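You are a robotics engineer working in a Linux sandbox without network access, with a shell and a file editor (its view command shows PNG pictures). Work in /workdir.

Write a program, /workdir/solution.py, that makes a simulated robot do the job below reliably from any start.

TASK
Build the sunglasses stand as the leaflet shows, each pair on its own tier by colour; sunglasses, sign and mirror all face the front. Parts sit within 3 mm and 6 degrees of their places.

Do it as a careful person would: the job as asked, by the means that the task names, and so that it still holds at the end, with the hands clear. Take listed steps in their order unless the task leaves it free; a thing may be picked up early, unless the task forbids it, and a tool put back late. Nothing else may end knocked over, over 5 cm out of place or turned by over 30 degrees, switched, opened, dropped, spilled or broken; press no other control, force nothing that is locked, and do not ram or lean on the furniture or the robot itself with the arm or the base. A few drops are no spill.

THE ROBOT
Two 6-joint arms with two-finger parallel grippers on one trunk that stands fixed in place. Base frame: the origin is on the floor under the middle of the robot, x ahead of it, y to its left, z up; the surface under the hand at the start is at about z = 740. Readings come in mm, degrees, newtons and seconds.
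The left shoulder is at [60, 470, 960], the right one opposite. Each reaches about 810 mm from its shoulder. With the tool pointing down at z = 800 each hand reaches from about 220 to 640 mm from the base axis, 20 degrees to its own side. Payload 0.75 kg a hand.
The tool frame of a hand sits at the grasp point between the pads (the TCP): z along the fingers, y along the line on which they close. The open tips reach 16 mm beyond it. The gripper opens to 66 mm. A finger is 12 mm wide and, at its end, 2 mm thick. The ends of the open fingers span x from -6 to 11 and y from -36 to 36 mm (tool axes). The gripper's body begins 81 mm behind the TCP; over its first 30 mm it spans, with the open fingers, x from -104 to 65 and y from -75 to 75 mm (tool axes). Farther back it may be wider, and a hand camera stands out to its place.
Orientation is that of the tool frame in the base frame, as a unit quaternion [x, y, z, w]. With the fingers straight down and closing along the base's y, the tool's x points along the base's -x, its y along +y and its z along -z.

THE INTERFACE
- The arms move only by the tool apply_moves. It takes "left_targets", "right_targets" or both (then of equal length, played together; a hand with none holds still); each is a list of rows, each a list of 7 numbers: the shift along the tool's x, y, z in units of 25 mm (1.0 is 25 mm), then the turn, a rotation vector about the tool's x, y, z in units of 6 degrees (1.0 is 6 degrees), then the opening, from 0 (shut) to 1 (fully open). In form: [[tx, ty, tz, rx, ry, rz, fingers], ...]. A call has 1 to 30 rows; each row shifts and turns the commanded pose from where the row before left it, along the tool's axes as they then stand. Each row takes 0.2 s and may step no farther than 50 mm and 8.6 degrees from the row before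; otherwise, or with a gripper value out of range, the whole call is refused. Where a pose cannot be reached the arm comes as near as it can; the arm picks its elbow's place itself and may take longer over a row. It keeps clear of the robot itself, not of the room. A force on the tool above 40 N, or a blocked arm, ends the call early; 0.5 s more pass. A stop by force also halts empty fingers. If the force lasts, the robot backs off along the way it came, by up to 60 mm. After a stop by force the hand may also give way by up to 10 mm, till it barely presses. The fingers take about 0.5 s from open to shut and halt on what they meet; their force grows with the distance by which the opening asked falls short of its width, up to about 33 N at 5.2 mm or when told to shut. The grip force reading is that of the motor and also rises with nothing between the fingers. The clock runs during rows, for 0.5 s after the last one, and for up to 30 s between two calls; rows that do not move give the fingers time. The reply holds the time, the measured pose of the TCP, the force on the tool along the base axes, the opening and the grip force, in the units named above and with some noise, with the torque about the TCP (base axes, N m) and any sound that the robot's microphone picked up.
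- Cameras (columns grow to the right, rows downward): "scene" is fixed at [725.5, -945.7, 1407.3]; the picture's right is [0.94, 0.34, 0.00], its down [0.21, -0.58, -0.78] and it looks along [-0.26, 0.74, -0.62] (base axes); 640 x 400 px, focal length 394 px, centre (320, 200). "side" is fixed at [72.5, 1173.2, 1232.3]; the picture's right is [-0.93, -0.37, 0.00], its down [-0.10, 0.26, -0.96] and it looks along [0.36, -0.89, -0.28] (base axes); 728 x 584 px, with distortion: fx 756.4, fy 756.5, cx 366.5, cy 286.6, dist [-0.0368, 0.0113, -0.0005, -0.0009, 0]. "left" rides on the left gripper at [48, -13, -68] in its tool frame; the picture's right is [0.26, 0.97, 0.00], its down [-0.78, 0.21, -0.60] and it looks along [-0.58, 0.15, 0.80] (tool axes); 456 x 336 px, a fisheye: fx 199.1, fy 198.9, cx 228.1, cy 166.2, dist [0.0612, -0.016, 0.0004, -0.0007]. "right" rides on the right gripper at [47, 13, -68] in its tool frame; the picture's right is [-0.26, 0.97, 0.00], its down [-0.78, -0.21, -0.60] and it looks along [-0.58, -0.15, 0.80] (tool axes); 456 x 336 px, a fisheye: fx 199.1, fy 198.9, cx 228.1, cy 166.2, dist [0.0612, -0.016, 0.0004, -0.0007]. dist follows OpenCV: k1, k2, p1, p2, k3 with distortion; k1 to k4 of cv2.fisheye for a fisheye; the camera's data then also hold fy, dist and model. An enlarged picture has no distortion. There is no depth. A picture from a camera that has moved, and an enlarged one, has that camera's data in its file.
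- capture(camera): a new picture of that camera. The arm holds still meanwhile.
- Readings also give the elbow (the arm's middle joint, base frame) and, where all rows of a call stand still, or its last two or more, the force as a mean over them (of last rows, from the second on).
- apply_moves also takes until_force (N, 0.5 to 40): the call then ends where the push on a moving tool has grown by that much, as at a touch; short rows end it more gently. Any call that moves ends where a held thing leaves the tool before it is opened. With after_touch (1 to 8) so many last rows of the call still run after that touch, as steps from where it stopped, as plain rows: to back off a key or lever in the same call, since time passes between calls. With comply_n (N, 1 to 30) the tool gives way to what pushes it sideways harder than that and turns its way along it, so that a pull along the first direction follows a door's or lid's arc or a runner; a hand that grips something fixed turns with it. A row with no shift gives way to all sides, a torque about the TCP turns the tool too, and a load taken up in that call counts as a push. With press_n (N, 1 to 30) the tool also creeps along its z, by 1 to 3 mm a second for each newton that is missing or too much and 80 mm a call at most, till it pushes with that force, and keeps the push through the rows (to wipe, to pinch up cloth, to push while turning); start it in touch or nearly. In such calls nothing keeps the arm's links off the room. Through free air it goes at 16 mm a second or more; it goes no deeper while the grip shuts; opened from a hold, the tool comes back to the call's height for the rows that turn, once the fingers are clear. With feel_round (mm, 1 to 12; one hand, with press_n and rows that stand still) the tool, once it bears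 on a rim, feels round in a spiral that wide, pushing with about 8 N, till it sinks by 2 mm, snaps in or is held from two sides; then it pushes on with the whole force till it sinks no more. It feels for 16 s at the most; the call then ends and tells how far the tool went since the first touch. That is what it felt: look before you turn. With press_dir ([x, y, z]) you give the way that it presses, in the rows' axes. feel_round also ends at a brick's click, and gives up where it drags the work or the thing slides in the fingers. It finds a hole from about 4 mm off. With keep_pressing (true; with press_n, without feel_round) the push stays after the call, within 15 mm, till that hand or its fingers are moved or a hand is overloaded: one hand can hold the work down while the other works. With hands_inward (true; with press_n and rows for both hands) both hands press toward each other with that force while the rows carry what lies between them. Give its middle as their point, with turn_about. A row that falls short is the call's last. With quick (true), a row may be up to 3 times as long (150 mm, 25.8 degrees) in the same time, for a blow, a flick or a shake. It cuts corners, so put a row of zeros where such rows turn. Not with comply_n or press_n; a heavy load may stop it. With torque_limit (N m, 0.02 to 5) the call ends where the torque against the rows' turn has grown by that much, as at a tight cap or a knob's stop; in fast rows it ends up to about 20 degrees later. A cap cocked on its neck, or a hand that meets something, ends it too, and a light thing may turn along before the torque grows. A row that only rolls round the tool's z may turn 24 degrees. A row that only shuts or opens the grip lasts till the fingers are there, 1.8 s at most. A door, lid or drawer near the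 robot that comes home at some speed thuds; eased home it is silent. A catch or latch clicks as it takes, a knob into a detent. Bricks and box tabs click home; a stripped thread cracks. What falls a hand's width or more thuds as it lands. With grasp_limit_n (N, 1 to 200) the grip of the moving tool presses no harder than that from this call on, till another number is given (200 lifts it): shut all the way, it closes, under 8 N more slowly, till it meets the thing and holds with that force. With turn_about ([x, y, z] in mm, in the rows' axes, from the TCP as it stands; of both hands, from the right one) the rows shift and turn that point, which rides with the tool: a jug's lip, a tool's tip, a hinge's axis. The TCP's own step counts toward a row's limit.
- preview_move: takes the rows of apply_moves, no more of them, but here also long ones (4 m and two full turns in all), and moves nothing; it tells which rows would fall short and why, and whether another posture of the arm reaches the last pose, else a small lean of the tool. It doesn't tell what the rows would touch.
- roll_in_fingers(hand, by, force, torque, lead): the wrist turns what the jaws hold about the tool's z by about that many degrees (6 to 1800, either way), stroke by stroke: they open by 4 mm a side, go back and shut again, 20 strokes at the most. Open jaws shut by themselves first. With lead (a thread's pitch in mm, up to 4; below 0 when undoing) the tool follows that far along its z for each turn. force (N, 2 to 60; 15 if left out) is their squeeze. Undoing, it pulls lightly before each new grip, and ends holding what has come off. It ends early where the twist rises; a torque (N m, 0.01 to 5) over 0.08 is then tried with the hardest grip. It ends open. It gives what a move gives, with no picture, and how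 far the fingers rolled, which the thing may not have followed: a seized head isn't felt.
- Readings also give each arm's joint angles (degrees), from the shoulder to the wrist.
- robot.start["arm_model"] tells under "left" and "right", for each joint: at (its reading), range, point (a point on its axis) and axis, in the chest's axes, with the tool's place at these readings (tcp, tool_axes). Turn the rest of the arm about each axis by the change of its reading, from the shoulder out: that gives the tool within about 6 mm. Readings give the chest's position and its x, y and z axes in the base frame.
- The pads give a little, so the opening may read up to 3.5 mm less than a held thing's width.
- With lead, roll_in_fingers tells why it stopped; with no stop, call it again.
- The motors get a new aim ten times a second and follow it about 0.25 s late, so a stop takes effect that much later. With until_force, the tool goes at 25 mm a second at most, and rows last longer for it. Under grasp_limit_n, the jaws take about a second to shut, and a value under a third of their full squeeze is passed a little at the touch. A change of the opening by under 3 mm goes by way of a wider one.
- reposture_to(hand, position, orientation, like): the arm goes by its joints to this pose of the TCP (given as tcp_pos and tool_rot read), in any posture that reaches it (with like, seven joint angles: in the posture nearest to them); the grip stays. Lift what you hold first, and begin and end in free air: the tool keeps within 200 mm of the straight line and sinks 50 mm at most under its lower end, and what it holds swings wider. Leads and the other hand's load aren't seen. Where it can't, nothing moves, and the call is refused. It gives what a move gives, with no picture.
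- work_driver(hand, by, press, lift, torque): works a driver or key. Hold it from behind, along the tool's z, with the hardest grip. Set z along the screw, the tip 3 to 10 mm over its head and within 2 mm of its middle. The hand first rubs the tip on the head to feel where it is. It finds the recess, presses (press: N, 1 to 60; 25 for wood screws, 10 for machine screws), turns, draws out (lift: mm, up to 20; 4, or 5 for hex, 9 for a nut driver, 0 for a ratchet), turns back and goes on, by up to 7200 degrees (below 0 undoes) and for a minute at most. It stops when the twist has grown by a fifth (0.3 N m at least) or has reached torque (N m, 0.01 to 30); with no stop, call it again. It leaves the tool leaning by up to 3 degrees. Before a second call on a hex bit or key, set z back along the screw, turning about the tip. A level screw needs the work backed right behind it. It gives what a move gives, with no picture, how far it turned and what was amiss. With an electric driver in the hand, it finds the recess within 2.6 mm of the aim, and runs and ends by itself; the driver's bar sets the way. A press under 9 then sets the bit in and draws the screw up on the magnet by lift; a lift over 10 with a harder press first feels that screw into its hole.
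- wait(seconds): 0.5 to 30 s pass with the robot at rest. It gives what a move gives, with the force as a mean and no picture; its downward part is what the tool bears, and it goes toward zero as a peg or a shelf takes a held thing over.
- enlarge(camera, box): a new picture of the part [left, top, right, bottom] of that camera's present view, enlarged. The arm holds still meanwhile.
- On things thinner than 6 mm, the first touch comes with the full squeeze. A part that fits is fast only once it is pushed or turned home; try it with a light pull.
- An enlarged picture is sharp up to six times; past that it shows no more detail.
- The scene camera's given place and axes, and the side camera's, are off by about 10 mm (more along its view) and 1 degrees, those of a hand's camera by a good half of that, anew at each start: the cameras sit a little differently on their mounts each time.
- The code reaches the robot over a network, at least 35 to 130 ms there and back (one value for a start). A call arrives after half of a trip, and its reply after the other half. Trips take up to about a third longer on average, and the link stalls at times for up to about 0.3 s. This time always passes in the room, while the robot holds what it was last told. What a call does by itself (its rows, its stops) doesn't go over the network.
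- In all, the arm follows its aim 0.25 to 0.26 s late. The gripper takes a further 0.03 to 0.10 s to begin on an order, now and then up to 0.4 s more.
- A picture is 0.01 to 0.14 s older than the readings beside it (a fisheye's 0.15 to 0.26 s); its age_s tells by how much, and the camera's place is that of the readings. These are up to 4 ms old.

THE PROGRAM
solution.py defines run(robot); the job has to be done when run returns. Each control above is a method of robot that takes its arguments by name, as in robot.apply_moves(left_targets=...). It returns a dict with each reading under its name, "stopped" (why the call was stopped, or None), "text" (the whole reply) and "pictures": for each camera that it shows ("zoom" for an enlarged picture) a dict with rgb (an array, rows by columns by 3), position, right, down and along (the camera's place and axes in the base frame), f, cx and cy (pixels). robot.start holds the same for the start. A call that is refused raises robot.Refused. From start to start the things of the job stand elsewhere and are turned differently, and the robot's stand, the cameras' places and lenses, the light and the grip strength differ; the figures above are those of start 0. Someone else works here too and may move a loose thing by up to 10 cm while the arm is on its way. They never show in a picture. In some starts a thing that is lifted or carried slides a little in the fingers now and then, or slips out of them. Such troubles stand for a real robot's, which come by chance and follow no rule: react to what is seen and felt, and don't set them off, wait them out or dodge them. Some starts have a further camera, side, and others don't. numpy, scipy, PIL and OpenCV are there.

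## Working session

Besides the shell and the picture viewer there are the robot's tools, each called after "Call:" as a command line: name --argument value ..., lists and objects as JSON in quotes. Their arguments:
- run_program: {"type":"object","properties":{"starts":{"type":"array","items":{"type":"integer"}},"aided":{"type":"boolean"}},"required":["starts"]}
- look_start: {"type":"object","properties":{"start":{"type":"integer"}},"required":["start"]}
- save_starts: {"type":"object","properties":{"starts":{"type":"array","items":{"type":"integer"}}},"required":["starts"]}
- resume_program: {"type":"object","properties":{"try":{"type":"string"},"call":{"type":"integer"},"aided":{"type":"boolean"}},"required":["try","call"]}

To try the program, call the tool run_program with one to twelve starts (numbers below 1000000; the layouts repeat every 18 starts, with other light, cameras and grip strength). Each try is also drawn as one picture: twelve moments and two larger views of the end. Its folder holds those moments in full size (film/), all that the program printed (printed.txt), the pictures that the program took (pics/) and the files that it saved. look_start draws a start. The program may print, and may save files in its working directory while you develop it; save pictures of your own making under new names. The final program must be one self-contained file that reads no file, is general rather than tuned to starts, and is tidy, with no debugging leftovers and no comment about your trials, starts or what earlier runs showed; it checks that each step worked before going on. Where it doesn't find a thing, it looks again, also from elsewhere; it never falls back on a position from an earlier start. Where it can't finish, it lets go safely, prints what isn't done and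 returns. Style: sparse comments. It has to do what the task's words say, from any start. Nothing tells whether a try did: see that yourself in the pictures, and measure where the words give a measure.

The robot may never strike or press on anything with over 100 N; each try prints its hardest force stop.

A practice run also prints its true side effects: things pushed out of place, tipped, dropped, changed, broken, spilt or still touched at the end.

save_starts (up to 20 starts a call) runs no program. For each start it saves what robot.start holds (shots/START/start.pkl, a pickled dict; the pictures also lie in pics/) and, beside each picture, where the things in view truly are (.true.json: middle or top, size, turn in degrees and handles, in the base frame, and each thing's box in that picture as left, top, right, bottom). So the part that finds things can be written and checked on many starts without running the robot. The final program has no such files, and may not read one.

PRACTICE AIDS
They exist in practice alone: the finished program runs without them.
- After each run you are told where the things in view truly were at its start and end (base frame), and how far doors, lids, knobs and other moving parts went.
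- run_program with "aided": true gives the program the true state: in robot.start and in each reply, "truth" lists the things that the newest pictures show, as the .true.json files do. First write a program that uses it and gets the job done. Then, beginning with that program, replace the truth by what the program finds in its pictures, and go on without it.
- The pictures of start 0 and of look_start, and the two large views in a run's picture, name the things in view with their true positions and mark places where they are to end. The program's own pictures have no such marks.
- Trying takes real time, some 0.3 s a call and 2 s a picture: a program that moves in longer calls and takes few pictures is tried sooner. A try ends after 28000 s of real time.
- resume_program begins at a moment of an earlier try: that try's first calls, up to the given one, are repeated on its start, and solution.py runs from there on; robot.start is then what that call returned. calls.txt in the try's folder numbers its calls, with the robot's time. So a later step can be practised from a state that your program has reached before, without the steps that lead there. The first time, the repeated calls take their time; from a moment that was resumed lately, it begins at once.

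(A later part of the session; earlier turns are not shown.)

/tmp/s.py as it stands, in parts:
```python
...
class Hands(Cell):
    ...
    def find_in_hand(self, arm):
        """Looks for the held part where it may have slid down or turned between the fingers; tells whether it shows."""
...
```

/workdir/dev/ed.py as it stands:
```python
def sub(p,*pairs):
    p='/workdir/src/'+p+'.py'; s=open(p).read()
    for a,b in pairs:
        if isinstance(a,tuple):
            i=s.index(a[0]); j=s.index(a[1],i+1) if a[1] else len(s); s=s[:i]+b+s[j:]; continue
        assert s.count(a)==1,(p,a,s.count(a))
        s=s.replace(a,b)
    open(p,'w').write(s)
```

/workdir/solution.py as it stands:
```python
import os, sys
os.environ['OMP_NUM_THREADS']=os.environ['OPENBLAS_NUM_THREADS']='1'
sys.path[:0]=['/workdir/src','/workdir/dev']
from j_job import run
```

```bash
cd /workdir; cat src/g_plan.py; ls runs/041_start246/ck; grep -n CHECKPOINT runs/041_start246/log.txt | tail
```

```text
from f_world import *  #D

# ---------------------------------------------------------------- room to move

FINGER = np.array([[x, y, z, r] for z, y, r, xs in (
    (14.5, 1.2, 1.5, (0, 3.3, 6.7)), (9, 2.9, 2.8, (-1.5, 3, 7.5)), (1, 4.9, 4, (-3, 2.5, 7.5)),
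    (-10, 7.8, 6, (-5.5, 1.5, 8)), (-24, 11, 9.5, (-8, 8)), (-42, 13, 13, (-11, 10)), (-62, 13, 15, (-13, 12)))
    for x in xs])
BODY = np.array([[x, y, -98, 18] for x in (-14, 14) for y in (-60, -30, 0, 30, 60)] + [
    [-80, -16, -130, 30], [-80, 16, -130, 30], [-48, 0, -135, 22], [38, 0, -100, 12], [0, 0, -140, 35],
    [0, 0, -190, 40]])
ROOM = np.array([[0, 0, 500, 120, 600, 500], [0, 0, 455, 165, 520, 455], [0, 0, TABLE - 500, 2000, 2000, 500]])


def spheres(opening, arm=None, load=None):
    """The hand, and the corners and edges of what it carries, as spheres in the tool's frame."""
    finger = FINGER + [0, opening / 2, 0, 0]
    balls = [finger, finger * [1, -1, 1, 1], BODY, [[*app(arm.mount, [0, 0, -9]), 17] if arm else [53, 0, -75, 22]]]
    if load:
        shape, T = load
        points = np.r_[shape.corners[:24], shape.edges[::max(1, len(shape.edges) // 70), :3]]
        balls.append(np.c_[app(T, points), np.zeros(len(points))])
    return np.vstack(balls)


def limb(arm, q, balls):
    """The hand's spheres and the forearm's in the base frame, for each posture: middles and radii."""
    _, places, _ = arm.chain(q + arm.error(q))
    forearm = np.linspace(places[..., 3, :], places[..., 2, :], 5, axis=-2)
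    return np.concatenate([app(arm.tool(q), balls[:, :3]), forearm], -2), np.r_[balls[:, 3], [38] * 5]


class Obstacles:
    def __init__(self, things, balls=(np.zeros((0, 3)), []), room=ROOM):
        """From (shape, pose) pairs and spheres."""
        frames = [T @ shape.frames for shape, T in things]
        self.frames = inv(np.concatenate([pose(balls[0]), *frames, pose(room[:, :3])]))
        self.halves = np.concatenate([0 * balls[0], *(shape.halves for shape, T in things), room[:, 3:]])
        self.radii = np.pad(balls[1], (0, len(self.halves) - len(balls[1])))

    def distance(self, points, radii=0.0, table=True):
        """The least gap to any box, for each row of points."""
        middle = points.reshape(-1, 3).mean(0)
        reach = norm(points - middle, axis=-1).max() + np.max(radii) + 50 + self.radii
        near = norm(np.maximum(abs(app(self.frames, middle[None])[:, 0]) - self.halves, 0), axis=1) < reach
        near[-1] &= table
        gap, flat_points = np.full(points.size // 3, 100.0), points.reshape(-1, 3).T.astype(np.float32)
        for rows in np.array_split(np.flatnonzero(near), 1 + near.sum() * len(gap) // 300000):
            frames, halves = self.frames[rows].astype(np.float32), self.halves[rows, :, None].astype(np.float32)
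            out = abs(frames[:, :3, :3] @ flat_points + frames[:, :3, 3:]) - halves
            gaps = np.sqrt((np.maximum(out, 0) ** 2).sum(1)) + np.minimum(out.max(1), 0) - self.radii[rows, None]
            gap = np.minimum(gap, gaps.min(0, initial=100))
        return np.minimum((gap.reshape(points.shape[:-1]) - radii).min(-1), 50.0)

    def clearance(self, arm, q, balls, table=True):
        """The gap between the obstacles and the hand or forearm, for each posture."""
        return self.distance(*limb(arm, q, balls), table)


def reachable(arm, T):
    """The postures for these tool poses, and how much ease each has left (below 0: out of reach)."""
    q = arm.joints(T)
    apart = norm(T[..., :2, 3] - arm.shoulder[:2], axis=-1)
    return q, np.minimum(arm.ease(q), (apart - 190) / 3)


def route(arm, goal, obstacles, balls):
    """Joint waypoints to the goal that keep well clear of things, lifting or drawing back the hand as needed."""
    nodes = [arm.q, goal]
    for T in arm.tool(np.array(nodes)):
        inward = unit((arm.shoulder - T[:3, 3]) * [1, 1, 0])
        shifts = [up * Z + back * inward
                  for up, back in ((45, 0), (110, 0), (100, 60), (170, 40), (190, 110), (260, 90), (20, 130))]
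        q, ease = reachable(arm, pose(shifts) @ T)
        nodes += list(q[ease > -4])
    nodes += [arm.home, np.r_[goal[0], arm.home[1:]], np.r_[arm.q[0], arm.home[1:]]]
    known = {}

    def length(i, j):
        return norm((nodes[i] - nodes[j]) * [1, 1, 1, 0.5, 0.5, 0.25]) + 6

    def risk(i, j):
        if (i, j) not in known:
            q = np.linspace(nodes[i], nodes[j], 3 + int(length(i, j) / 2.2))
            gap, tips = obstacles.clearance(arm, q, balls), arm.fk(q)[:, :3, 3]
            needed = np.minimum(22, np.min([g - 1 + 0.2 * norm(tips - p, axis=1) for g, p in ends], axis=0))
            known[i, j] = 12 * np.maximum(needed - gap, 0).max() + 1000 * (gap < np.minimum(needed - 2, 3)).any()
        return known[i, j]

    ends = list(zip(obstacles.clearance(arm, np.array(nodes[:2]), balls), arm.fk(np.array(nodes[:2]))[:, :3, 3]))
    paths = [(0, *via, 1) for n in range(3) for via in itertools.permutations(range(2, len(nodes)), n)]
    best, chosen = 1000, None
    for cost, path in sorted((sum(length(*leg) for leg in itertools.pairwise(path)), path) for path in paths):
        for leg in itertools.pairwise(path):
            cost += risk(*leg) if cost < best else 0
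        if cost < best:
            best, chosen = cost, path
    return chosen and [nodes[i] for i in chosen[1:]]


def pointing(yaw, tilt):
    """The tool's axes when it points down, leaning by tilt towards the heading yaw, with the camera trailing."""
    return spin(2, yaw) @ spin(1, -tilt) @ np.diag([-1.0, 1, -1])


def viewpoints(arm, target, distance, obstacles, balls, slope=0):
    """Postures from which the camera sees the target past the fingers, the steepest and easiest first."""
    turn, tilt, scale = lattice((0, -25, 25, -50, 50), (-10, 5, 20, 35, 50, 65), (1, 0.85, 1.2)).T
    R = pointing(heading(target - arm.shoulder) + turn, tilt)
    sight = unit([-0.24, 0.1 * arm.side, 1])
    T = pose(target - (R @ (arm.mount[:3, 3] + np.outer(distance * scale, sight))[..., None])[..., 0], R)
    q, ease = reachable(arm, T)
    cost = abs(tilt + 14 - slope) + 0.3 * abs(turn) + 100 * abs(scale - 1) + 3 * np.maximum(8 - ease, 0)
    for i in np.argsort(cost):
        if ease[i] > 0 and obstacles.clearance(arm, q[i:i + 1], balls)[0] > 25:
            yield cost[i], q[i]


# ---------------------------------------------------------------- grips

ROUGH = 30


def pair(x, y, z, axis, width, cost=ROUGH):
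    return [((x, y, z), axis, width, cost), ((-x, -y, z), axis, width, cost)]


def bar_pinches(high, end):
    return [((0, 0, high), Y, 24, 0), *pair(30, 0, high, Y, 24), *pair(end, 0, high, Y, 24, ROUGH + 10)]


def glasses_pinches(half):
    """The temples are hinged, so only the front is gripped, and off its middle, where a finger jams between rims."""
    return [*pair(3.5, 0, half + 8, Y, 6, 0), *pair(64, 0, half + 4, Y, 6), *pair(36.5, 0, 2 * half - 4, Y, 6),
            *(((x, 2.5, half), Z, 2 * half, ROUGH) for x in (-36.5, 36.5))]


PINCHES = {  # where the pads meet the part, the axis along which they close, the width there, and a cost
    "plinth": [((0, 8, 30), X, 24, 0), ((0, 20, 50), X, 12, 25), ((0, 26, 62), Y, 22, 29),
               *(((0, 26, 60), spin(1, roll)[:, 0], 15, 40) for roll in (-18, 18))],
    "beam": [((0, 0, 7.5), X, 28, 0), ((0, 0, 19.5), Y, 48, 20), *pair(0, 42, 6.5, X, 28),
             *pair(8, 42, 6, Z, 12), *pair(-8, 42, 6, Z, 12), ((0, 0, 14), X, 28, ROUGH)],
    "temple bar": [*bar_pinches(7.5, 62), *pair(30, 0, 5, Z, 10), *pair(0, 7, 5, Z, 10),
                   *pair(79.5, 0, 17.6, X, 7, 150)],
    "grooved bar": [*bar_pinches(9, 50), *pair(30, 8, 7.5, Z, 15), *pair(-30, 8, 7.5, Z, 15), *pair(0, 8, 7.5, Z, 15)],
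    "post": [((0, 0, 40), X, 24, 0), ((0, 0, 40), Y, 48, 6), ((0, 0, 74), X, 12, 20), ((0, 0, 74), Y, 22, 20),
             ((0, 0, 15), X, 24, ROUGH), ((0, 0, 15), Y, 48, ROUGH)],
    "cap": [((0, 0, 40), Y, 37.7, 0), ((0, 0, 40), X, 51.7, 8), ((0, 0, 22), Y, 37.7, ROUGH),
            ((0, 0, 22), X, 51.7, ROUGH), *pair(10, 0, 26.7, Z, 53.5), *pair(0, 5, 26.7, Z, 53.5)],
    "sign": [((0, 0, 19), Y, 5, 0), *pair(31, 0, 17, Y, 5), ((0, 0, -2), Y, 5, ROUGH),
             *pair(26, 2.5, 9, Z, 38), *pair(-26, 2.5, 9, Z, 38)],
    "mirror": [((0, 0, 50), Y, 6.2, 0), *pair(36, 0, 46, Y, 6.2), *pair(38, 0, 22, Y, 6.2),
               *pair(0, 2.5, -6, X, 36), *pair(28, 2.5, 31, Z, 62), *pair(-28, 2.5, 31, Z, 62)],
    "yellow sunglasses": glasses_pinches(21.5), "teal sunglasses": glasses_pinches(21),
    "pink sunglasses": glasses_pinches(23)}


SKEWS = {"temple bar": {24: (20, 35, 44)}, "grooved bar": {24: (20, 35, 44)}, "beam": {28: (20, 35)},
         "post": {12: (20, 35), 24: (20,)}, "cap": {37.7: (20,)}}  # by the width between the pads


def skews(kind, width, tilt):
    """A part far out may be met askew: the shutting fingers then turn it or, if it is sunglasses, tip it forward."""
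    if "sunglasses" in kind:
        return (14, 28) * (width == 6 and abs(tilt) < 55)
    angles = SKEWS.get(kind, {}).get(width, ()) * (26 < abs(tilt) < 55)
    return *angles, *np.negative(angles)


class Grips:
    """All the ways to hold one kind of part: tool poses in its frame, leaning about the line between the pads."""

    def __init__(self, kind):
        rows, self.pivot = [], 0 if "sunglasses" in kind else 2
        for (point, axis, width, cost), side, tilt in itertools.product(PINCHES[kind], (1, -1), range(-180, 180, 9)):
            down = Y if axis is Z else unit(axis[2] * axis - Z)
            grip = pose(point, np.c_[np.cross(side * axis, down), side * axis, down] @ spin(1, tilt)) @ pose(-PINCH)
            for skew in (0, *skews(kind, width, tilt)):
                opening = min(width + 14 + 0.75 * abs(skew), OPEN)
                rows.append((about(point, skew, self.pivot) @ grip, grip, width, opening, skew, cost + 1.5 * abs(skew)))
        columns = [np.array(column) for column in zip(*rows)]
        poses, openings = columns[0], columns[3]
        own, hands = Obstacles([(SHAPES[kind], np.eye(4))], room=ROOM[:0]), np.array([spheres(o) for o in openings])
        coming = behind(poses, np.array([[0], [15], [35]]))
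        free = own.distance(app(coming, hands[..., :3]), hands[..., 3]).min(0) > 1
        self.poses, self.squared, self.widths, self.openings, self.skews, self.costs = (c[free] for c in columns)
        self.firm = (self.costs < ROUGH) & (self.skews == 0)
        lowest = (app(self.squared, hands[free, :, :3])[..., 2] - hands[free, :, 3]).min(1)
        self.upright = (self.squared[:, 2, 2] < -0.55) & (lowest > 0.5) & (kind not in SLOTS)
        points, bodies = (app(self.poses, p[None]) for p in (PINCH, -120 * Z))
        crossed = abs(self.poses[:, :3, 1] @ self.poses[:, :3, 1].T) < 0.5
        apart = norm(points - points[:, 0], axis=2) > 20
        self.shareable = (crossed | apart) & (norm(bodies - bodies[:, 0], axis=2) > 195)


MORTISES = {"beam": 24, "temple bar": 10, "grooved bar": 12}  # the height of the hole in the middle of the top


def hooks(kind):
    """Tool poses, in a part's frame, at which a corner of the shut fingertips is at its mortise."""
    turn, tilt = lattice(range(0, 360, 15), (-54, -45, -36, 36, 45, 54)).T
    return pose(MORTISES[kind] * Z, pointing(turn, tilt)) @ pose(-PINCH - 4 * Z - 4.8 * np.outer(np.sign(tilt), X))


def access(arm, T, openings, obstacles, rise, margin=0, away=raised):
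    """What it costs the open hand to go to each of these poses, as a rule from above (infinite where it cannot)."""
    cost, rows = np.full(len(T), np.inf), np.flatnonzero((T[:, 2, 2] < 0.2) & (abs(T[:, 2, 1]) < 0.5))
    q, ease = reachable(arm, away(T[rows], np.array([0, 0.25, 0.6, 1])[:, None] * rise))
    ease, tilt = ease.min(0), np.degrees(np.arctan2(T[rows, 2, 0], -T[rows, 2, 2]))
    usable = (ease > margin) & (abs(q[0] - q[-1]).max(1) < 50)
    for opening in set(openings[rows[usable]]):
        some, balls = usable & (openings[rows] == opening), spheres(opening, arm)
        height = (app(T[rows[some]], balls[:, :3])[..., 2] - balls[:, 3] * np.where(balls[:, 3] > 5, 1.25, 1)).min(1)
        some[some] = height > TABLE + 0.5 + margin / 2
        if some.any():
            gap = obstacles.clearance(arm, q[:, some], balls, False).min(0)
            cost[rows[some]] = np.where(gap > 2 + margin / 2, 2.5 * np.maximum(12 - gap, 0), np.inf)
    cost[rows] += 1.5 * np.maximum(12 - ease, 0) + 8 * np.clip(4 - ease, 0, 4) + 0.12 * abs(tilt) + 0.1 * abs(tilt - 20)
    return cost
105.pkl
124.pkl
136.pkl
151.pkl
159.pkl
173.pkl
183.pkl
197.pkl
207.pkl
222.pkl
233.pkl
247.pkl
255.pkl
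270.pkl
276.pkl
284.pkl
299.pkl
310.pkl
324.pkl
335.pkl
350.pkl
362.pkl
378.pkl
386.pkl
40.pkl
402.pkl
410.pkl
426.pkl
436.pkl
470.pkl
480.pkl
495.pkl
507.pkl
523.pkl
532.pkl
547.pkl
555.pkl
570.pkl
582.pkl
607.pkl
631.pkl
655.pkl
466: 698 CHECKPOINT 507 post
479: 720 CHECKPOINT 523 enter
489: 731 CHECKPOINT 532 cap
501: 750 CHECKPOINT 547 enter
510: 763 CHECKPOINT 555 mirror
523: 782 CHECKPOINT 570 enter
536: 822 CHECKPOINT 582 review
553: 865 CHECKPOINT 607 review
570: 907 CHECKPOINT 631 review
587: 947 CHECKPOINT 655 review
```

```bash
cd /workdir; cat src/j_job.py
```

```text
from i_join import *  #D

# ---------------------------------------------------------------- the job

RESTAGE, HANDOVER = 50, 110
OVERHANG = Shape().block(0, 30.5, 0, 60, 166, 145, 1, 1, ANY).done()  # where the tiers stand over the table


def stand_at(T):
    poses = [T]
    for _, parent, place, _ in STEPS[1:]:
        poses.append(poses[parent] @ pose(place))
    return [(SHAPES[step[0]], T) for step, T in zip(STEPS, poses)]


def turns(kind):
    return np.array([np.eye(4), HALF_TURN][:2 if SHAPES[kind].period == 180 else 1])


def track_between(start, end):
    n = 2 + int(norm((end - start)[:3, 3]) / 25)
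    return pose(np.linspace(start[:3, 3], end[:3, 3], n), start[:3, :3])


def ferrying(site):
    """Whether the stand leaves free the stretch of table that both arms reach."""
    return norm(site[:2, 3] - [330, 0]) > 230


def detours(kind, placing, ferry):
    """What it costs each arm to get on from each grip: by setting the part down, and by passing it over."""
    grips, onward = GRIPS[kind], placing
    for _ in range(3):
        taken = onward + np.where(grips.skews, np.inf, grips.costs)
        passed = np.array([np.where(grips.shareable, costs, np.inf).min(1) for costs in taken[::-1]]) + HANDOVER
        retaken = np.where(grips.upright, taken, np.inf).min(None if ferry else 1, keepdims=True)
        parked = np.where(grips.upright, retaken + RESTAGE, np.inf) + np.zeros((2, 1))
        onward = np.min([placing, parked, passed], 0)
    return parked, passed


class Job(Joiner):
    def __init__(self, robot):
        super().__init__(robot)
        self.site, self.mishaps = None, (Trouble, robot.Refused, ValueError)

    def loose(self, kind=None):
        return [p for p in self.parts if not p.built and p.kind in PINCHES and kind in (None, p.kind)]

    def fixtures(self, more=()):
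        return Obstacles([(p.shape, p.T) for p in self.parts if p.kind in FIXTURES] + [*more])

    def placing(self, kind, goal, obstacles, depth):
        """What each grip of each arm costs at the goal."""
        grips = GRIPS[kind]
        costs = [self.costs(kind, T, obstacles, depth + 30, grips.firm) for T in goal @ turns(kind)]
        return np.min(costs, 0) - grips.costs

    def in_the_way(self, site):
        """The things that stand on the plinth's way to the site, too near it, or where the tiers will hang over."""
        plinth = self.the("plinth")

        def gap(part):
            local = app(inv(track_between(plinth.T, site)), app(part.T, part.shape.edges[::6, :3]))
            gaps = norm(np.maximum(abs(local[..., :2]) - [60, 86], 0), axis=-1)
            under = norm(np.maximum(abs(local[-1] - OVERHANG.centre) - OVERHANG.halves[0], 0), axis=-1).min()
            return min(gaps[1:].min() - 10, (gaps[-1] - np.where(local[-1, :, 2] > 40, 35, 0)).min(),
                       under - 18 * (part.kind in PINCHES))
        staying = norm((site - plinth.T)[:3, 3]) < 1
        return [part for part in self.parts if part is not plinth and gap(part) < (-9 if staying else 0)]

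    def choose_site(self):
        """Where the stand is easiest to build. The plinth is too heavy to lift, so it keeps its heading."""
        here, fixtures, taking = self.the("plinth").T, self.fixtures(), {}
        for kind, grips in GRIPS.items():
            costs = np.array([self.costs(kind, part.T, fixtures, only=grips.upright | grips.firm)
                              for part in self.loose(kind)])
            regrip = np.where(np.isfinite(costs.min(2, keepdims=True)) & (kind not in SLOTS), RESTAGE, np.inf)
            costs = np.minimum(np.where(grips.firm, costs - grips.costs, np.inf), regrip)
            taking[kind] = [np.minimum(costs, transfer).mean(0) + grips.costs
                            for transfer in (HANDOVER + ROUGH, HANDOVER + ROUGH if kind in SLOTS else RESTAGE + 20)]

        def effort(site):
            cost = sum(30 if part.kind in MOVABLE else np.inf for part in self.in_the_way(site))
            corners = app(site, SHAPES["plinth"].corners)
            if site is not here and (corners[:, 0].min() < 245 or self.within(corners) < -25):
                return np.inf
            return cost + 40 * (site is not here) + 0.1 * norm((site - here)[:3, 3])
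        best, chosen, movable = np.inf, None, np.isfinite(self.costs("plinth", here, fixtures).min())
        spots = lattice(range(330, 520, 30), range(-170, 200, 30))
        for _ in range(2):
            sites = [here] + [pose((x, y, TABLE), here[:3, :3]) for x, y in spots if movable and x >= 330]
            for cost, site in sorted(((effort(site), site) for site in sites), key=lambda pair: pair[0]):
                stand = stand_at(site)
                for n in (18, 1, 3, 13, 4, 14, 5, 15, 17, 2, 16):
                    if cost < best:
                        kind, _, _, depth = STEPS[n]
                        placing = self.placing(kind, stand[n][1], self.fixtures(stand[:n]), depth)
                        cost += (placing + taking[kind][int(ferrying(site))]).min()
                if cost < best:
                    best, chosen = cost, site
            if chosen is None:
                raise Trouble("there is no place where the arms can build the stand")
            spots = chosen[:2, 3] + lattice((-12, 0, 12), (-12, 0, 12))
        dbg.log("SITE", chosen[:2, 3], heading(here[:3, 0]), best)  #D
        return chosen

    def park(self, arm, onward=None):
        """Sets the held part down on a free spot, off the site, from which it can be taken on its onward way."""
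        part, grips, plinth = arm.held, GRIPS[arm.held.kind], self.the("plinth")
        onward = np.tile(np.where(grips.firm, 0, np.inf), (2, 1)) if onward is None else onward
        onward = np.where(grips.upright & (grips.skews == 0), onward, np.inf)
        track = [(plinth.shape, T) for T in track_between(plinth.T, self.site)] if plinth else []
        now, later = self.obstacles(), self.obstacles(more=[*stand_at(self.site), (OVERHANG, self.site), *track])
        tips = spheres(arm.wide)[:2 * len(FINGER)]
        z = TABLE + max(1 - (app(inv(part.T), tips[:, :3])[:, 2] - 1.25 * tips[:, 3]).min(), 0)
        spots = pose(RNG.uniform((290, -700, z), (680, 500, z), (6000, 3)), spin(2, RNG.uniform(0, 360, 6000)))
        spots = spots[reachable(arm, spots @ inv(part.T))[1] > 6]
        ahead = onward + grips.costs + 20 * (1 + grips.poses[:, 2, 2])
        ahead = np.min([np.where(reachable(self.arms[a], spots @ grips.poses[g])[1] > 8, ahead[a, g], np.inf)
                        for a in (0, 1) for g in np.argsort(ahead[a])[:12]], 0)
        outline = app(spots, part.shape.edges[::len(part.shape.edges) // 40, :3])
        room = np.where(outline[..., 0].min(1) > self.bounds[0][0], later.distance(outline, table=False), 0)
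        if part.shuns:
            room[norm((spots - part.shuns.T)[:, :2, 3], axis=1) < 250] = 0
        bound = 0.02 * norm((spots - part.where())[:, :2, 3], axis=1) + np.where(room > 14, 0.8 * (50 - room), np.inf)
        bound -= 1.5 * np.minimum(self.within(outline), 0)
        best, chosen = np.inf, None
        for n, i in enumerate(np.argsort(bound + ahead)[:200]):
            cost = bound[i] + access(arm, (spots[i] @ inv(part.T))[None], np.array([arm.wide]), now, HOVER)[0]
            if cost < best and (n < 15 or chosen is None):
                retaking = self.costs(part.kind, raised(spots[i], TABLE - z), later, only=np.isfinite(onward))
                cost += (retaking + onward).min()
                best, chosen = (cost, spots[i]) if cost < best else (best, chosen)
        if chosen is None:
            raise Trouble("there is no room to set the %s down" % part.kind)
        dbg.log("PARK", part.kind, chosen[:2, 3], round(best), self.within(app(chosen, part.shape.corners)).round(), app(chosen, part.shape.corners)[:, 1].max().round())  #D
        self.set_down(arm, chosen)

    def holding(self):
        """The arm that holds a part which can be set down, if any."""
        return next((arm for arm in self.arms if arm.held and GRIPS[arm.held.kind].upright[arm.grip]), None)

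    def busy(self):
        """What it costs each arm to take hold of something."""
        return np.array([[np.inf if arm.held else 0] for arm in self.arms])

    def blockers(self, part, price, *spared):
        """The fewest loose parts that have to go for a fair price, which is reckoned without the parts it is given."""
        gone = [p for p in self.loose() if p is not part and p not in spared and p.kind in MOVABLE]
        fair = price(gone).min() + 2 * RESTAGE
        if np.isinf(fair):
            self.unsure += [part] * (part.kind in MOVABLE)
            raise Trouble("the %s is out of reach" % part.kind)
        if price([]).min() < fair:
            return []
        for other in sorted(gone, key=lambda p: -norm((p.T - part.T)[:3, 3])):
            if price([p for p in gone if p is not other]).min() < fair:
                gone.remove(other)
        for other in gone:
            other.shuns = part
        dbg.log("BLOCKERS", part.kind, [p.kind for p in gone])  #D
        return gone

    def draw_in(self, part, price):
        """Pulls a flat part that is too far out for any grip to where its price is fair; tells whether it did."""
        arm = min(self.arms, key=lambda arm: norm(arm.shoulder - part.T[:3, 3]))
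        if part.kind not in MORTISES or part.T[2, 2] < 0.99 or arm.held:
            return False
        tools, obstacles, options = hooks(part.kind), self.obstacles(part), []
        for far, turn in lattice((45, 70, 95), (0, -30, 30)):
            shift = far * spin(2, heading(arm.shoulder - part.T[:3, 3]) + turn)[:, 0]
            track = track_between(part.T, pose(shift) @ part.T)
            costs = np.max([access(arm, T @ tools, np.zeros(len(tools)), obstacles, HOVER) for T in track], 0)
            room = obstacles.distance(app(track, part.shape.edges[::4, :3]), table=False).min()
            options.append((costs.min() + price(shift) + 0.2 * far + 5 * max(5 - room, 0), costs.argmin(), shift))
        cost, i, shift = min(options, key=lambda option: option[0])
        if np.isfinite(cost):
            self.pull(part, arm, tools[i], shift)
        return np.isfinite(cost)

    def take(self, parts, onward=None, *spared):
        """Picks up the one of these parts that costs least, with what each grip costs afterwards, or one in its way."""
        def price(part, gone=(), shift=(0, 0, 0)):
            ahead = np.where(GRIPS[part.kind].upright, 0, np.inf) if onward is None else onward
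            costs = self.costs(part.kind, pose(shift) @ part.T, self.obstacles(part, *gone), only=np.isfinite(ahead))
            return costs + ahead + self.busy()
        part = min(parts, key=lambda p: min(price(p).min(), 1000 + price(p, self.loose()).min()))
        if np.isinf(price(part, self.loose()).min()) and self.draw_in(part, lambda shift: price(part, (), shift).min()):
            return self.take(parts, onward, *spared)
        blockers = self.blockers(part, lambda gone: price(part, gone), *spared)
        if blockers:
            return self.take(blockers, None, part, *spared)
        poses = GRIPS[part.kind].poses
        costs = price(part) + 8 * self.setbacks * RNG.random(len(poses))
        for a, g in part.failed:
            costs[a] += 15 * (abs(poses - poses[g]) < [0.25, 0.25, 0.25, 8]).all((1, 2))
        a, g = np.argwhere(costs == costs.min())[0]
        part.failed.append((a, g))
        self.pick(part, self.arms[a], g)
        part.failed.clear()

    def set_aside(self, parts):
        if not self.holding():
            self.take(parts)
        self.park(self.holding())

    def cut_off(self):
        """The loose parts that the growing stand would keep the hands from."""
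        stand, kinds = stand_at(self.site), [step[0] for step in STEPS]

        def price(part, steps):
            grips = GRIPS[part.kind]
            costs = self.costs(part.kind, part.T, self.fixtures(stand[:steps]), only=grips.upright)
            return (costs + RESTAGE * ~grips.firm).min()
        return [part for part in self.loose() if part.kind not in SLOTS
                and price(part, len(kinds) - 1 - kinds[::-1].index(part.kind)) > price(part, len(self.stand)) + RESTAGE]

    def bring(self, kind, goal, depth):
        """Gets a part of this kind into a hand so that it can go to the goal; tells the arm and the part's turn."""
        grips, ferry = GRIPS[kind], ferrying(self.site)
        for _ in range(10):
            if (arm := self.holding()) and arm.held.kind != kind:
                self.park(arm)
                continue
            arm = next((arm for arm in self.arms if arm.held), None)
            if arm and arm.held.kind != kind:
                self.put_away(arm)
                raise Trouble("a hand had to be freed for the %s" % kind)
            bare = self.placing(kind, goal, self.obstacles(*self.loose()), depth)

            def price(gone):
                costs = self.placing(kind, goal, self.obstacles(*gone), depth)
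                return costs[np.isfinite(bare).any(1)].min(1, initial=np.inf).sum()
            if not arm and (blockers := self.blockers(self.stand[0], price)):
                self.take(blockers)
                self.park(self.holding())
                continue
            placing = self.placing(kind, goal, self.obstacles(), depth)
            parked, passed = detours(kind, placing, ferry)
            onward = np.min([placing, parked, passed], 0)
            if not (arm or self.loose(kind)):
                raise Trouble("the %s has gone" % kind)
            if not arm:
                self.take([part for part in self.loose(kind) if part.parent] or self.loose(kind), onward)
                continue
            a, g = self.arms.index(arm), arm.grip
            T = raised(goal, 2.5) @ turns(kind) @ inv(arm.held.T)
            direct = access(arm, T, np.full(len(T), arm.wide), self.obstacles(), depth + 30, -3)
            firm = grips.firm[g] and slip(inv(grips.squared[g]), arm.held.T)[0] < 10
            if firm and direct.min() < min(parked[a, g], passed[a, g], 1000) + 20:
                return arm, turns(kind)[direct.argmin()]
            if parked[a, g] < passed[a, g]:
                self.park(arm, np.minimum(placing, passed))
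            else:
                self.hand_over(arm, onward[1 - a] + grips.costs)
        raise Trouble("no way to bring the %s" % kind)

    def turn_holder(self):
        """Where the sign or the mirror is out of reach, the holder is turned and drawn in a little by the sign."""
        sign, holder, grips = self.the("sign"), self.the("holder"), GRIPS["sign"]
        others, apart = self.obstacles(sign), self.obstacles(*map(self.the, ("holder", *SLOTS)))

        def price(move):
            around = self.obstacles(*self.loose(), holder, more=[(SHAPES["holder"], move @ holder.T)])
            return sum(self.costs(kind, move @ self.the(kind).T, around, only=GRIPS[kind].firm).min() for kind in SLOTS)
        if price(np.eye(4)) < 75:
            return
        options, arm = [], min(self.arms, key=lambda arm: norm(arm.shoulder - sign.T[:3, 3]))
        for skew, far, turn in lattice((0, -10, 10, -20, 20), (0, 15, 30), (0, -45, 45)):
            turned = about(sign.T[:3, 3], skew)
            move = pose(far * spin(2, heading(arm.shoulder - sign.T[:3, 3]) + turn)[:, 0]) @ turned
            cost = sum(access(arm, T @ sign.T @ grips.poses, grips.openings + 0.5 * abs(skew), others, HOVER)
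                       for T in (turned, move)) + np.where(grips.firm, 0, np.inf)
            room = apart.distance(app(move @ holder.T, holder.shape.edges[:, :3]), table=False)
            total = price(move) + 0.3 * (cost.min() + far + abs(skew)) + 5 * max(5 - room, 0)
            options.append((total, cost.argmin(), move, skew))
        cost, g, move, skew = min(options, key=lambda option: option[0])
        dbg.log("HOLDER", price(np.eye(4)), cost, skew, (move @ holder.T - holder.T)[:2, 3])  #D
        if cost < price(np.eye(4)):
            self.drag(sign, arm, g, move @ sign.T, skew)
            self.scan(raised(holder.T, 40)[:3, 3], 240, span=0.4)

    def lay_plinth(self):
        plinth = self.the("plinth")

        def price(gone=()):
            costs = np.maximum.accumulate([self.costs("plinth", T, self.obstacles(plinth, *gone)) for T in track])
            return costs[1:] + 20 * np.arange(len(track) - 1)[::-1, None, None] + self.busy()
        self.site = self.choose_site()
        for _ in range(16):
            track = track_between(plinth.T, self.site)
            if self.holding() or self.in_the_way(self.site):
                self.set_aside(self.in_the_way(self.site))
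            elif norm((self.site - plinth.T)[:3, 3]) < 10:
                break
            elif blockers := self.blockers(plinth, price):
                self.set_aside(blockers)
            else:
                i, a, g = np.argwhere((costs := price()) == costs.min())[0]
                self.drag(plinth, self.arms[a], g, track[i + 1])
                self.site = self.choose_site()
        plinth.built, self.site = True, plinth.T
        self.stand.append(plinth)

    def add_part(self, kind, parent, place, depth):
        dbg.checkpoint(self, kind)  #D
        parent, plinth = self.stand[parent], self.stand[0]
        place = (np.eye(4) if parent.T[:3, 0] @ plinth.T[:3, 0] > 0 else HALF_TURN) @ pose(place)
        arm, turn = self.bring(kind, parent.T @ place, depth)
        self.insert(arm, parent, place @ turn, depth)

    def review(self):
        """Sunglasses may creep while the stand grows, so each pair is looked at once more; tells what is amiss."""
        faults = []
        for part in [part for part in self.stand[::-1] if "sunglasses" in part.kind]:
            taps, seen = [], self.inspect(part)
            while seen and not seated(part, 5, 2.1) and len(taps) < 4 and self.reseat(part, aim := lead(taps)):
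                seen = self.inspect(part)
                taps.append((aim, misfit(part)[:2]))
            if not (seen and seated(part, 5, 3)):
                faults.append("the %s do not lie right" % part.kind)
        return ", ".join(faults)

    def put_away(self, arm):
        """Lets go of the held part just over a free spot, and upright if the grip allows."""
        part, obstacles = arm.held, self.obstacles()
        level = inv(part.T)[:3, :3] if GRIPS[part.kind].upright[arm.grip] else pointing(0, 0)
        T = pose(RNG.uniform((300, -660, TABLE), (640, 500, TABLE), (2000, 3)),
                 spin(2, RNG.uniform(0, 360, 2000)) @ level)
        lowest = app(T[0], self.hand(arm)[:, :3])[:, 2] - self.hand(arm)[:, 3]
        T = raised(T, TABLE - lowest.min() + (8 if part.unseen else 4))
        q, ease = reachable(arm, raised(T, np.array([[0], [60]])))
        T, q = T[ease.min(0) > 8], q[0, ease.min(0) > 8]
        ground = app(T @ part.T, part.shape.edges[::len(part.shape.edges) // 60, :3]) * [1, 1, 0] + (TABLE + 5) * Z
        room = np.min([obstacles.distance(ground, table=False), self.within(ground),
                       obstacles.clearance(arm, q, self.hand(arm), False)], 0)
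        T = T[(0.02 * norm((T - arm.tool())[:, :2, 3], axis=1) - room).argmin()]
        dbg.log("PUTAWAY", part.kind, (T @ part.T)[:3, 3], room.max())  #D
        self.travel(arm, arm.joints(raised(T, 60)))
        self.reach(arm, T, 0.3)
        self.forget(part)
        arm.jaws(min(arm.width + 30, OPEN))
        self.lift(arm, 80)

    def look_again(self, arm):
        """Tells whether the held part shows against another background."""
        self.travel(arm, arm.home)
        arm.held.unseen = not (self.find_in_hand(arm) or arm.held in self.watch(arm, arm.held))
        return not arm.held.unseen

    def recover(self):
        """After a mishap: finds out what the hands hold, lifts them clear and looks for what is missing."""
        for arm in self.arms:
            if arm.held:
                arm.jaws(0)
                if arm.width < 1:
                    self.forget(arm.held)
            if self.obstacles().clearance(arm, arm.q[None], self.hand(arm))[0] < 25:
                self.back_off(arm)
            if arm.held and (self.setbacks == 5 or arm.held.unseen and not self.look_again(arm)):
                self.put_away(arm)
        if self.astray:
            self.find_stand()
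            self.astray, self.site = False, self.stand[0].T
            if len(self.stand) == 1:
                self.stand.pop().built = False
        if self.setbacks == 3 and (arm := self.holding()):
            self.park(arm)

    def back_off(self, arm):
        """Draws the hand away by the clearer way: straight up or, if it is empty, along the fingers."""
        def gap(away):
            q = arm.joints(away(arm.tool(), np.array([8, 16, 28, 45])))
            return self.obstacles().clearance(arm, q, self.hand(arm)).sum()
        away = raised if arm.held else max(raised, behind, key=gap)
        self.reach(arm, away(arm.tool(), 45), 0.3, partly=True)

    def advance(self):
        """Takes the next step of the leaflet."""
        if not self.stand:
            if not self.drawn & set(SLOTS):
                self.turn_holder()
            return self.lay_plinth()
        for _ in range(8):
            if any(arm.held for arm in self.arms) or not (parts := self.cut_off()):
                break
            self.set_aside(parts)
        self.add_part(*STEPS[len(self.stand)])

    def build(self):
        """Works through the job, recovering from setbacks; tells why it gave up, if it did."""
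        furthest = 0
        while self.setbacks < 9:
            try:
                if self.setbacks:
                    self.recover()
                if not self.bounds:
                    self.survey()
                    dbg.save(self, "survey")  #D
                    dbg.checkpoint(self, "start")  #D
                self.find_missing()
                if lacking := [kind for kind in PINCHES if self.missing(kind)]:
                    return "not found: " + ", ".join(lacking)
                if len(self.stand) == len(STEPS):
                    dbg.checkpoint(self, "review")  #D
                    return self.review()
                self.advance()
                if len(self.stand) > furthest:
                    furthest, self.setbacks = len(self.stand), 0
            except self.mishaps as trouble:
                dbg.log("TROUBLE", trouble, "" if isinstance(trouble, Trouble) else dbg.trace())  #D
                self.setbacks, reason = self.setbacks + 1, str(trouble)
                print("Setback:", reason)
        return reason

    def withdraw(self):
        for arm in self.arms:
            try:
                if arm.held:
                    self.put_away(arm)
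                if self.obstacles().clearance(arm, arm.q[None], self.hand(arm))[0] < 25:
                    self.back_off(arm)
                self.travel(arm, arm.home, False)
            except self.mishaps as trouble:
                print("While withdrawing:", trouble)


def run(robot):
    robot = dbg.Counted(robot)  #D
    job = Job(robot)
    reason = job.build()
    job.withdraw()
    dbg.save(job)  #D
    if reason:
        left = ", ".join(step[0] for step in STEPS[len(job.stand):])
        print("Not done: %s. Still to fit: %s." % (reason, left or "nothing"))
```

```bash
cd /workdir/dev; python - <<'EOF'
from ed import sub
sub('i_hands', ("part.unseen = part not in seen and not (arm.width > 1 and self.find_in_hand(arm))",
 "part.unseen = part not in seen and not (arm.width > 1 and (part.built or self.find_in_hand(arm)))"))
sub('g_plan', ("places[..., 2, :], 5, axis=-2)", "places[..., 2, :], 8, axis=-2)"), ("[38] * 5", "[43] * 8"),
 ("ROOM = np.array([[0, 0, 500, 120, 600, 500], [0, 0, 455, 165, 520, 455], [0, 0, TABLE - 500, 2000, 2000, 500]])",
  "ROOM = np.array([[0, 0, 500, 120, 600, 500], [0, 0, 455, 165, 520, 455], [0, 0, 500, 150, 100, 530],\n                 [0, 0, TABLE - 500, 2000, 2000, 500]])"))
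EOF
grep -n "ROOM" ../src/*.py; cat fk.sh; cat use.sh; sed -n 530,600p ../runs/041_start246/log.txt | cut -c1-200
```

```text
../src/g_plan.py:12:ROOM = np.array([[0, 0, 500, 120, 600, 500], [0, 0, 455, 165, 520, 455], [0, 0, 500, 150, 100, 530],
../src/g_plan.py:35:    def __init__(self, things, balls=(np.zeros((0, 3)), []), room=ROOM):
../src/g_plan.py:184:        own, hands = Obstacles([(SHAPES[kind], np.eye(4))], room=ROOM[:0]), np.array([spheres(o) for o in openings])
../src/i_hands.py:222:        own = Obstacles([], (app(inv(part.T), own[:, :3]), own[:, 3]), ROOM[:0])
#!/bin/bash
cd /workdir/dev; export OMP_NUM_THREADS=1
python fake.py "list($1)[0::2]" > /tmp/f0.txt 2>&1 & python fake.py "list($1)[1::2]" > /tmp/f1.txt 2>&1; wait
cat /tmp/f0.txt /tmp/f1.txt | sort -n | awk -v w=${2:-90} '/FAIL|Error|File/{print substr($0,1,330);next}{print substr($0,1,w)}'
#!/bin/bash
# use.sh module [run call]
sed -i "s/^from .* import run/from $1 import run/" /workdir/solution.py; [ -n "$2" ] && echo "$2 $3" > /workdir/dev/res.txt; true
 811   carry T [ 0.7  0.9 -1.8  0.   0.1  0.2] [-5.8  5.5 -4.1]
 816   carry T [-0.2  0.9 -0.5  0.2  0.2  0.1] [-4.3  5.7 -3.1]
 816   home -0.5
 816   try 0 True [0. 0.] [0. 0.]
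 821 L149 l mirror[0.70 0.50 0.95 n83 s0.5] cap[0.48 0.45 0.97 n81 s0.3] !post[0.00 0.00 0.00 n0 s0.0] pink[0.57 0.52 0.81 n492 s0.6] beam[0.36 0.38 0.95 n37 s0.3] tbar[0.64 0.53 0.98 n259 s0.5] gbar[
 821   RESULT mirror True 0.70 0.60 [ 0.   0.3 -0.4 -0.1  0.3  0.1]
 822 CHECKPOINT 582 review
 826 L150 r pink[0.57 0.54 0.66 n500 s0.6] gbar[0.57 0.52 0.87 n238 s1.1] post[0.80 0.65 0.99 n83 s0.4] beam[0.72 0.41 0.95 n85 s0.5] post[0.79 0.68 0.98 n71 s0.6] cap[0.76 0.54 0.95 n45 s0.4] teal[0.
 832 L151 l pink[0.53 0.49 0.75 n500 s1.6] gbar[0.50 0.48 0.82 n257 s2.0] post[0.81 0.50 0.99 n68 s0.7] beam[0.70 0.43 0.94 n101 s0.7] post[0.76 0.68 0.96 n70 s0.6] cap[0.65 0.52 0.98 n43 s0.6] teal[0
 832 INSPECT pink sunglasses 2 [ 0.6 -0.4  0.2 -0.1 -0.1 -0.1]
 836 L152 r teal[0.52 0.52 0.63 n434 s1.1] gbar[0.52 0.43 0.74 n172 s1.1] post[0.72 0.63 0.96 n68 s0.7] beam[0.55 0.50 0.98 n84 s0.8] gbar[0.48 0.47 0.88 n278 s1.0] beam[0.65 0.51 0.82 n72 s1.7] post[
 843 L153 l teal[0.55 0.51 0.79 n500 s2.2] gbar[0.50 0.47 0.76 n154 s1.3] post[0.79 0.53 0.97 n60 s0.8] beam[0.53 0.29 0.98 n177 s1.6] gbar[0.44 0.24 0.78 n88 s1.3] beam[0.65 0.50 0.98 n119 s0.9] post
 843 INSPECT teal sunglasses 2 [-4.3  0.7  0.8 -0.2 -0.3  1.1]
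 843 RESEAT teal sunglasses 60.880570355477566
 843 GRASP teal sunglasses right 404 [384.   52.9 876.2] tilt 54.0 skew 0 at [-36.5   0.   38. ]
 848 L154 r teal[0.58 0.50 0.92 n173 s1.6] gbar[0.60 0.45 0.72 n129 s1.0] post[0.70 0.55 0.87 n72 s0.7] beam[0.68 0.62 0.99 n170 s1.7] gbar[0.58 0.48 0.90 n150 s0.8] beam[0.76 0.67 0.96 n105 s1.2] pos
 851 L155 r teal[0.52 0.43 0.70 n112 s1.4] gbar[0.60 0.43 0.71 n108 s0.9] post[0.79 0.58 0.95 n36 s1.4] beam[0.59 0.52 0.97 n61 s1.4] gbar[0.47 0.42 0.87 n116 s0.9] beam[0.74 0.65 0.78 n95 s1.5] !post
 852   at grip [-1.1 -1.4  0.8]
 854   width 5.3 6
 855 L156 r !teal[0.00 0.00 0.00 n0 s0.0] gbar[0.77 0.45 0.93 n44 s0.3] !post[0.79 0.50 0.95 n25 s1.2] beam[0.64 0.56 0.94 n85 s1.3] gbar[0.54 0.42 0.93 n110 s1.7] beam[0.73 0.62 0.88 n79 s0.6] !post[
 858 INHAND teal sunglasses [0. 0.] [] 5.3
 858 L157 r !teal[0.00 0.00 0.00 n0 s0.0]
 864 TROUBLE the teal sunglasses does not show in the hand 
 865 CHECKPOINT 607 review
 868 L158 r pink[0.59 0.58 0.85 n500 s0.5] gbar[0.49 0.42 0.89 n277 s0.9] post[0.79 0.69 0.99 n92 s0.5] beam[0.66 0.51 0.99 n115 s0.5] post[0.83 0.60 0.98 n31 s0.4] cap[0.76 0.57 0.98 n54 s0.6] teal[0
 873 L159 l pink[0.55 0.51 0.75 n500 s1.3] gbar[0.51 0.49 0.79 n258 s1.4] post[0.82 0.50 0.98 n69 s0.5] beam[0.65 0.47 0.97 n79 s0.3] post[0.76 0.68 0.96 n70 s0.6] cap[0.64 0.53 0.98 n43 s0.5] teal[0.
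 873 INSPECT pink sunglasses 2 [ 0.5 -0.4  0.3 -0.2  0.1 -0.1]
 878 L160 r teal[0.60 0.55 0.97 n465 s0.7] gbar[0.52 0.48 0.70 n225 s1.1] post[0.77 0.54 0.99 n59 s0.4] beam[0.71 0.40 0.98 n54 s0.7] gbar[0.46 0.46 0.88 n184 s0.6] beam[0.74 0.47 0.98 n144 s0.4] post
 884 L161 l teal[0.55 0.50 0.82 n500 s1.7] gbar[0.48 0.43 0.74 n154 s0.8] post[0.79 0.53 0.97 n60 s0.2] beam[0.54 0.32 0.99 n176 s1.0] gbar[0.39 0.41 0.80 n65 s1.4] beam[0.61 0.50 0.98 n121 s0.7] post
 885 INSPECT teal sunglasses 2 [-4.5  0.   1.  -0.3  0.   1.2]
 885 RESEAT teal sunglasses 61.20873955169267
 885 GRASP teal sunglasses right 404 [385.3  52.6 876. ] tilt 54.0 skew 0 at [-36.5   0.   38. ]
 891 L162 r teal[0.55 0.48 0.91 n184 s1.1] gbar[0.66 0.46 0.71 n121 s0.3] post[0.71 0.57 0.88 n73 s0.5] beam[0.67 0.62 0.99 n172 s1.0] gbar[0.56 0.52 0.94 n146 s1.0] beam[0.78 0.68 0.96 n103 s1.1] pos
 893 L163 r teal[0.53 0.47 0.68 n111 s1.0] gbar[0.64 0.38 0.71 n102 s1.1] post[0.77 0.54 0.99 n31 s0.2] beam[0.63 0.52 0.97 n61 s0.6] gbar[0.48 0.44 0.81 n119 s1.1] beam[0.76 0.65 0.77 n66 s0.9] !post
 894   at grip [-0.3 -1.3  0.9]
 896   width 4.8 6
 897 L164 r !teal[0.00 0.00 0.00 n0 s0.0] gbar[0.70 0.49 0.93 n44 s0.4] post[0.82 0.55 0.92 n33 s1.0] beam[0.63 0.54 0.97 n74 s1.0] gbar[0.48 0.44 0.86 n119 s0.8] beam[0.73 0.61 0.79 n56 s1.2] !post[0
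 900 INHAND teal sunglasses [0. 0.] [] 4.8
 900 L165 r !teal[0.00 0.00 0.00 n0 s0.0]
 906 TROUBLE the teal sunglasses does not show in the hand 
 907 CHECKPOINT 631 review
 910 L166 r pink[0.59 0.60 0.82 n500 s0.6] gbar[0.50 0.43 0.86 n285 s1.0] post[0.79 0.69 0.99 n92 s0.5] beam[0.65 0.50 0.99 n115 s0.4] post[0.84 0.60 0.98 n31 s0.4] cap[0.77 0.57 0.98 n53 s0.6] teal[0
 915 L167 l pink[0.53 0.50 0.77 n500 s1.4] gbar[0.50 0.44 0.78 n263 s1.2] post[0.84 0.53 0.98 n73 s0.4] beam[0.64 0.43 0.97 n80 s0.4] post[0.76 0.67 0.97 n70 s0.6] cap[0.65 0.53 0.98 n43 s0.5] teal[0.
 915 INSPECT pink sunglasses 2 [ 0.4 -0.3  0.4 -0.2  0.1 -0.1]
 920 L168 r teal[0.60 0.55 0.96 n467 s0.8] gbar[0.49 0.45 0.75 n242 s0.8] post[0.81 0.65 0.98 n78 s0.3] beam[0.72 0.45 0.98 n54 s0.6] gbar[0.48 0.47 0.88 n186 s0.5] beam[0.73 0.47 0.96 n145 s0.3] post
 926 L169 l teal[0.55 0.50 0.83 n500 s1.4] gbar[0.43 0.36 0.71 n172 s0.8] post[0.80 0.53 0.97 n60 s0.3] beam[0.55 0.33 0.99 n178 s0.8] gbar[0.40 0.40 0.84 n65 s1.3] beam[0.63 0.50 0.98 n120 s1.1] post
 926 INSPECT teal sunglasses 2 [-4.1 -1.1  1.1 -0.2  0.1  1.5]
 926 RESEAT teal sunglasses 64.27575982760082
 926 GRASP teal sunglasses right 404 [386.7  52.8 876. ] tilt 54.0 skew 0 at [-36.5   0.   38. ]
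 931 L170 r teal[0.53 0.46 0.93 n184 s1.3] gbar[0.60 0.40 0.80 n129 s1.2] post[0.73 0.56 0.86 n60 s0.8] gbar[0.53 0.47 0.86 n148 s1.3] beam[0.71 0.65 0.99 n160 s1.1] beam[0.81 0.70 0.95 n79 s1.1] post
 934 L171 r teal[0.43 0.42 0.81 n96 s1.1] gbar[0.66 0.50 0.94 n110 s1.0] post[0.79 0.58 0.99 n39 s1.4] gbar[0.50 0.49 0.84 n120 s0.8] beam[0.66 0.55 0.97 n79 s0.9] beam[0.79 0.66 0.94 n61 s1.1] !post[
 935   at grip [-1.5 -0.5  0.5]
 937   width 5.3 6
 938 L172 r !teal[0.00 0.00 0.00 n0 s0.0] gbar[0.64 0.44 0.93 n51 s2.3] post[0.78 0.53 0.97 n30 s0.7] gbar[0.47 0.44 0.82 n135 s1.0] beam[0.66 0.54 0.96 n70 s0.5] beam[0.71 0.59 0.90 n40 s0.7] !post[0
 941 INHAND teal sunglasses [0. 0.] [] 5.3
 941 L173 r !teal[0.00 0.00 0.00 n0 s0.0]
 947 TROUBLE the teal sunglasses does not show in the hand 
 947 CHECKPOINT 655 review
 951 L174 r pink[0.61 0.59 0.86 n500 s0.5] gbar[0.49 0.42 0.89 n278 s0.9] post[0.79 0.70 0.99 n92 s0.4] beam[0.62 0.52 0.96 n116 s0.3] post[0.82 0.58 0.97 n27 s0.3] cap[0.77 0.57 0.98 n55 s0.5] teal[0
 956 L175 l pink[0.54 0.50 0.80 n500 s1.3] gbar[0.49 0.46 0.77 n265 s1.1] post[0.83 0.64 0.98 n91 s0.6] beam[0.71 0.48 0.97 n80 s0.5] post[0.77 0.67 0.97 n70 s0.5] cap[0.64 0.52 0.98 n43 s0.6] teal[0.
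 956 INSPECT pink sunglasses 2 [ 0.3 -0.3  0.5 -0.2  0.2 -0. ]
 961 L176 r teal[0.51 0.47 0.68 n426 s1.4] gbar[0.45 0.42 0.88 n228 s3.0] post[0.72 0.63 0.95 n71 s0.7] gbar[0.51 0.49 0.93 n260 s1.6] beam[0.55 0.43 0.95 n82 s0.9] beam[0.71 0.55 0.98 n157 s0.9] post
 966 L177 l teal[0.53 0.49 0.81 n500 s1.4] gbar[0.37 0.38 0.81 n183 s2.5] post[0.79 0.53 0.96 n58 s0.3] gbar[0.37 0.38 0.86 n66 s1.4] beam[0.54 0.30 0.98 n178 s0.9] beam[0.64 0.51 0.98 n121 s0.9] post
 967 INSPECT teal sunglasses 2 [-3.  -2.7  1.1 -0.2  0.1  1.1]
 973 L178 r yellow[0.55 0.51 0.69 n500 s1.0] gbar[0.44 0.28 0.72 n168 s0.9] plinth[0.67 0.49 0.94 n93 s0.2] post[0.84 0.50 0.98 n36 s0.2] beam[0.70 0.45 0.99 n169 s0.9] gbar[0.67 0.50 0.93 n58 s1.4] b
 979 L179 l yellow[0.50 0.47 0.70 n435 s1.7] gbar[0.57 0.53 0.71 n157 s1.5] post[0.77 0.65 0.92 n78 s0.4] plinth[0.70 0.63 0.81 n152 s1.6] beam[0.70 0.53 0.95 n87 s0.4] gbar[0.52 0.44 0.91 n162 s3.0] 
 979 INSPECT yellow sunglasses 2 [ 1.  -0.2  0.6 -0.2 -0.   0.4]
```

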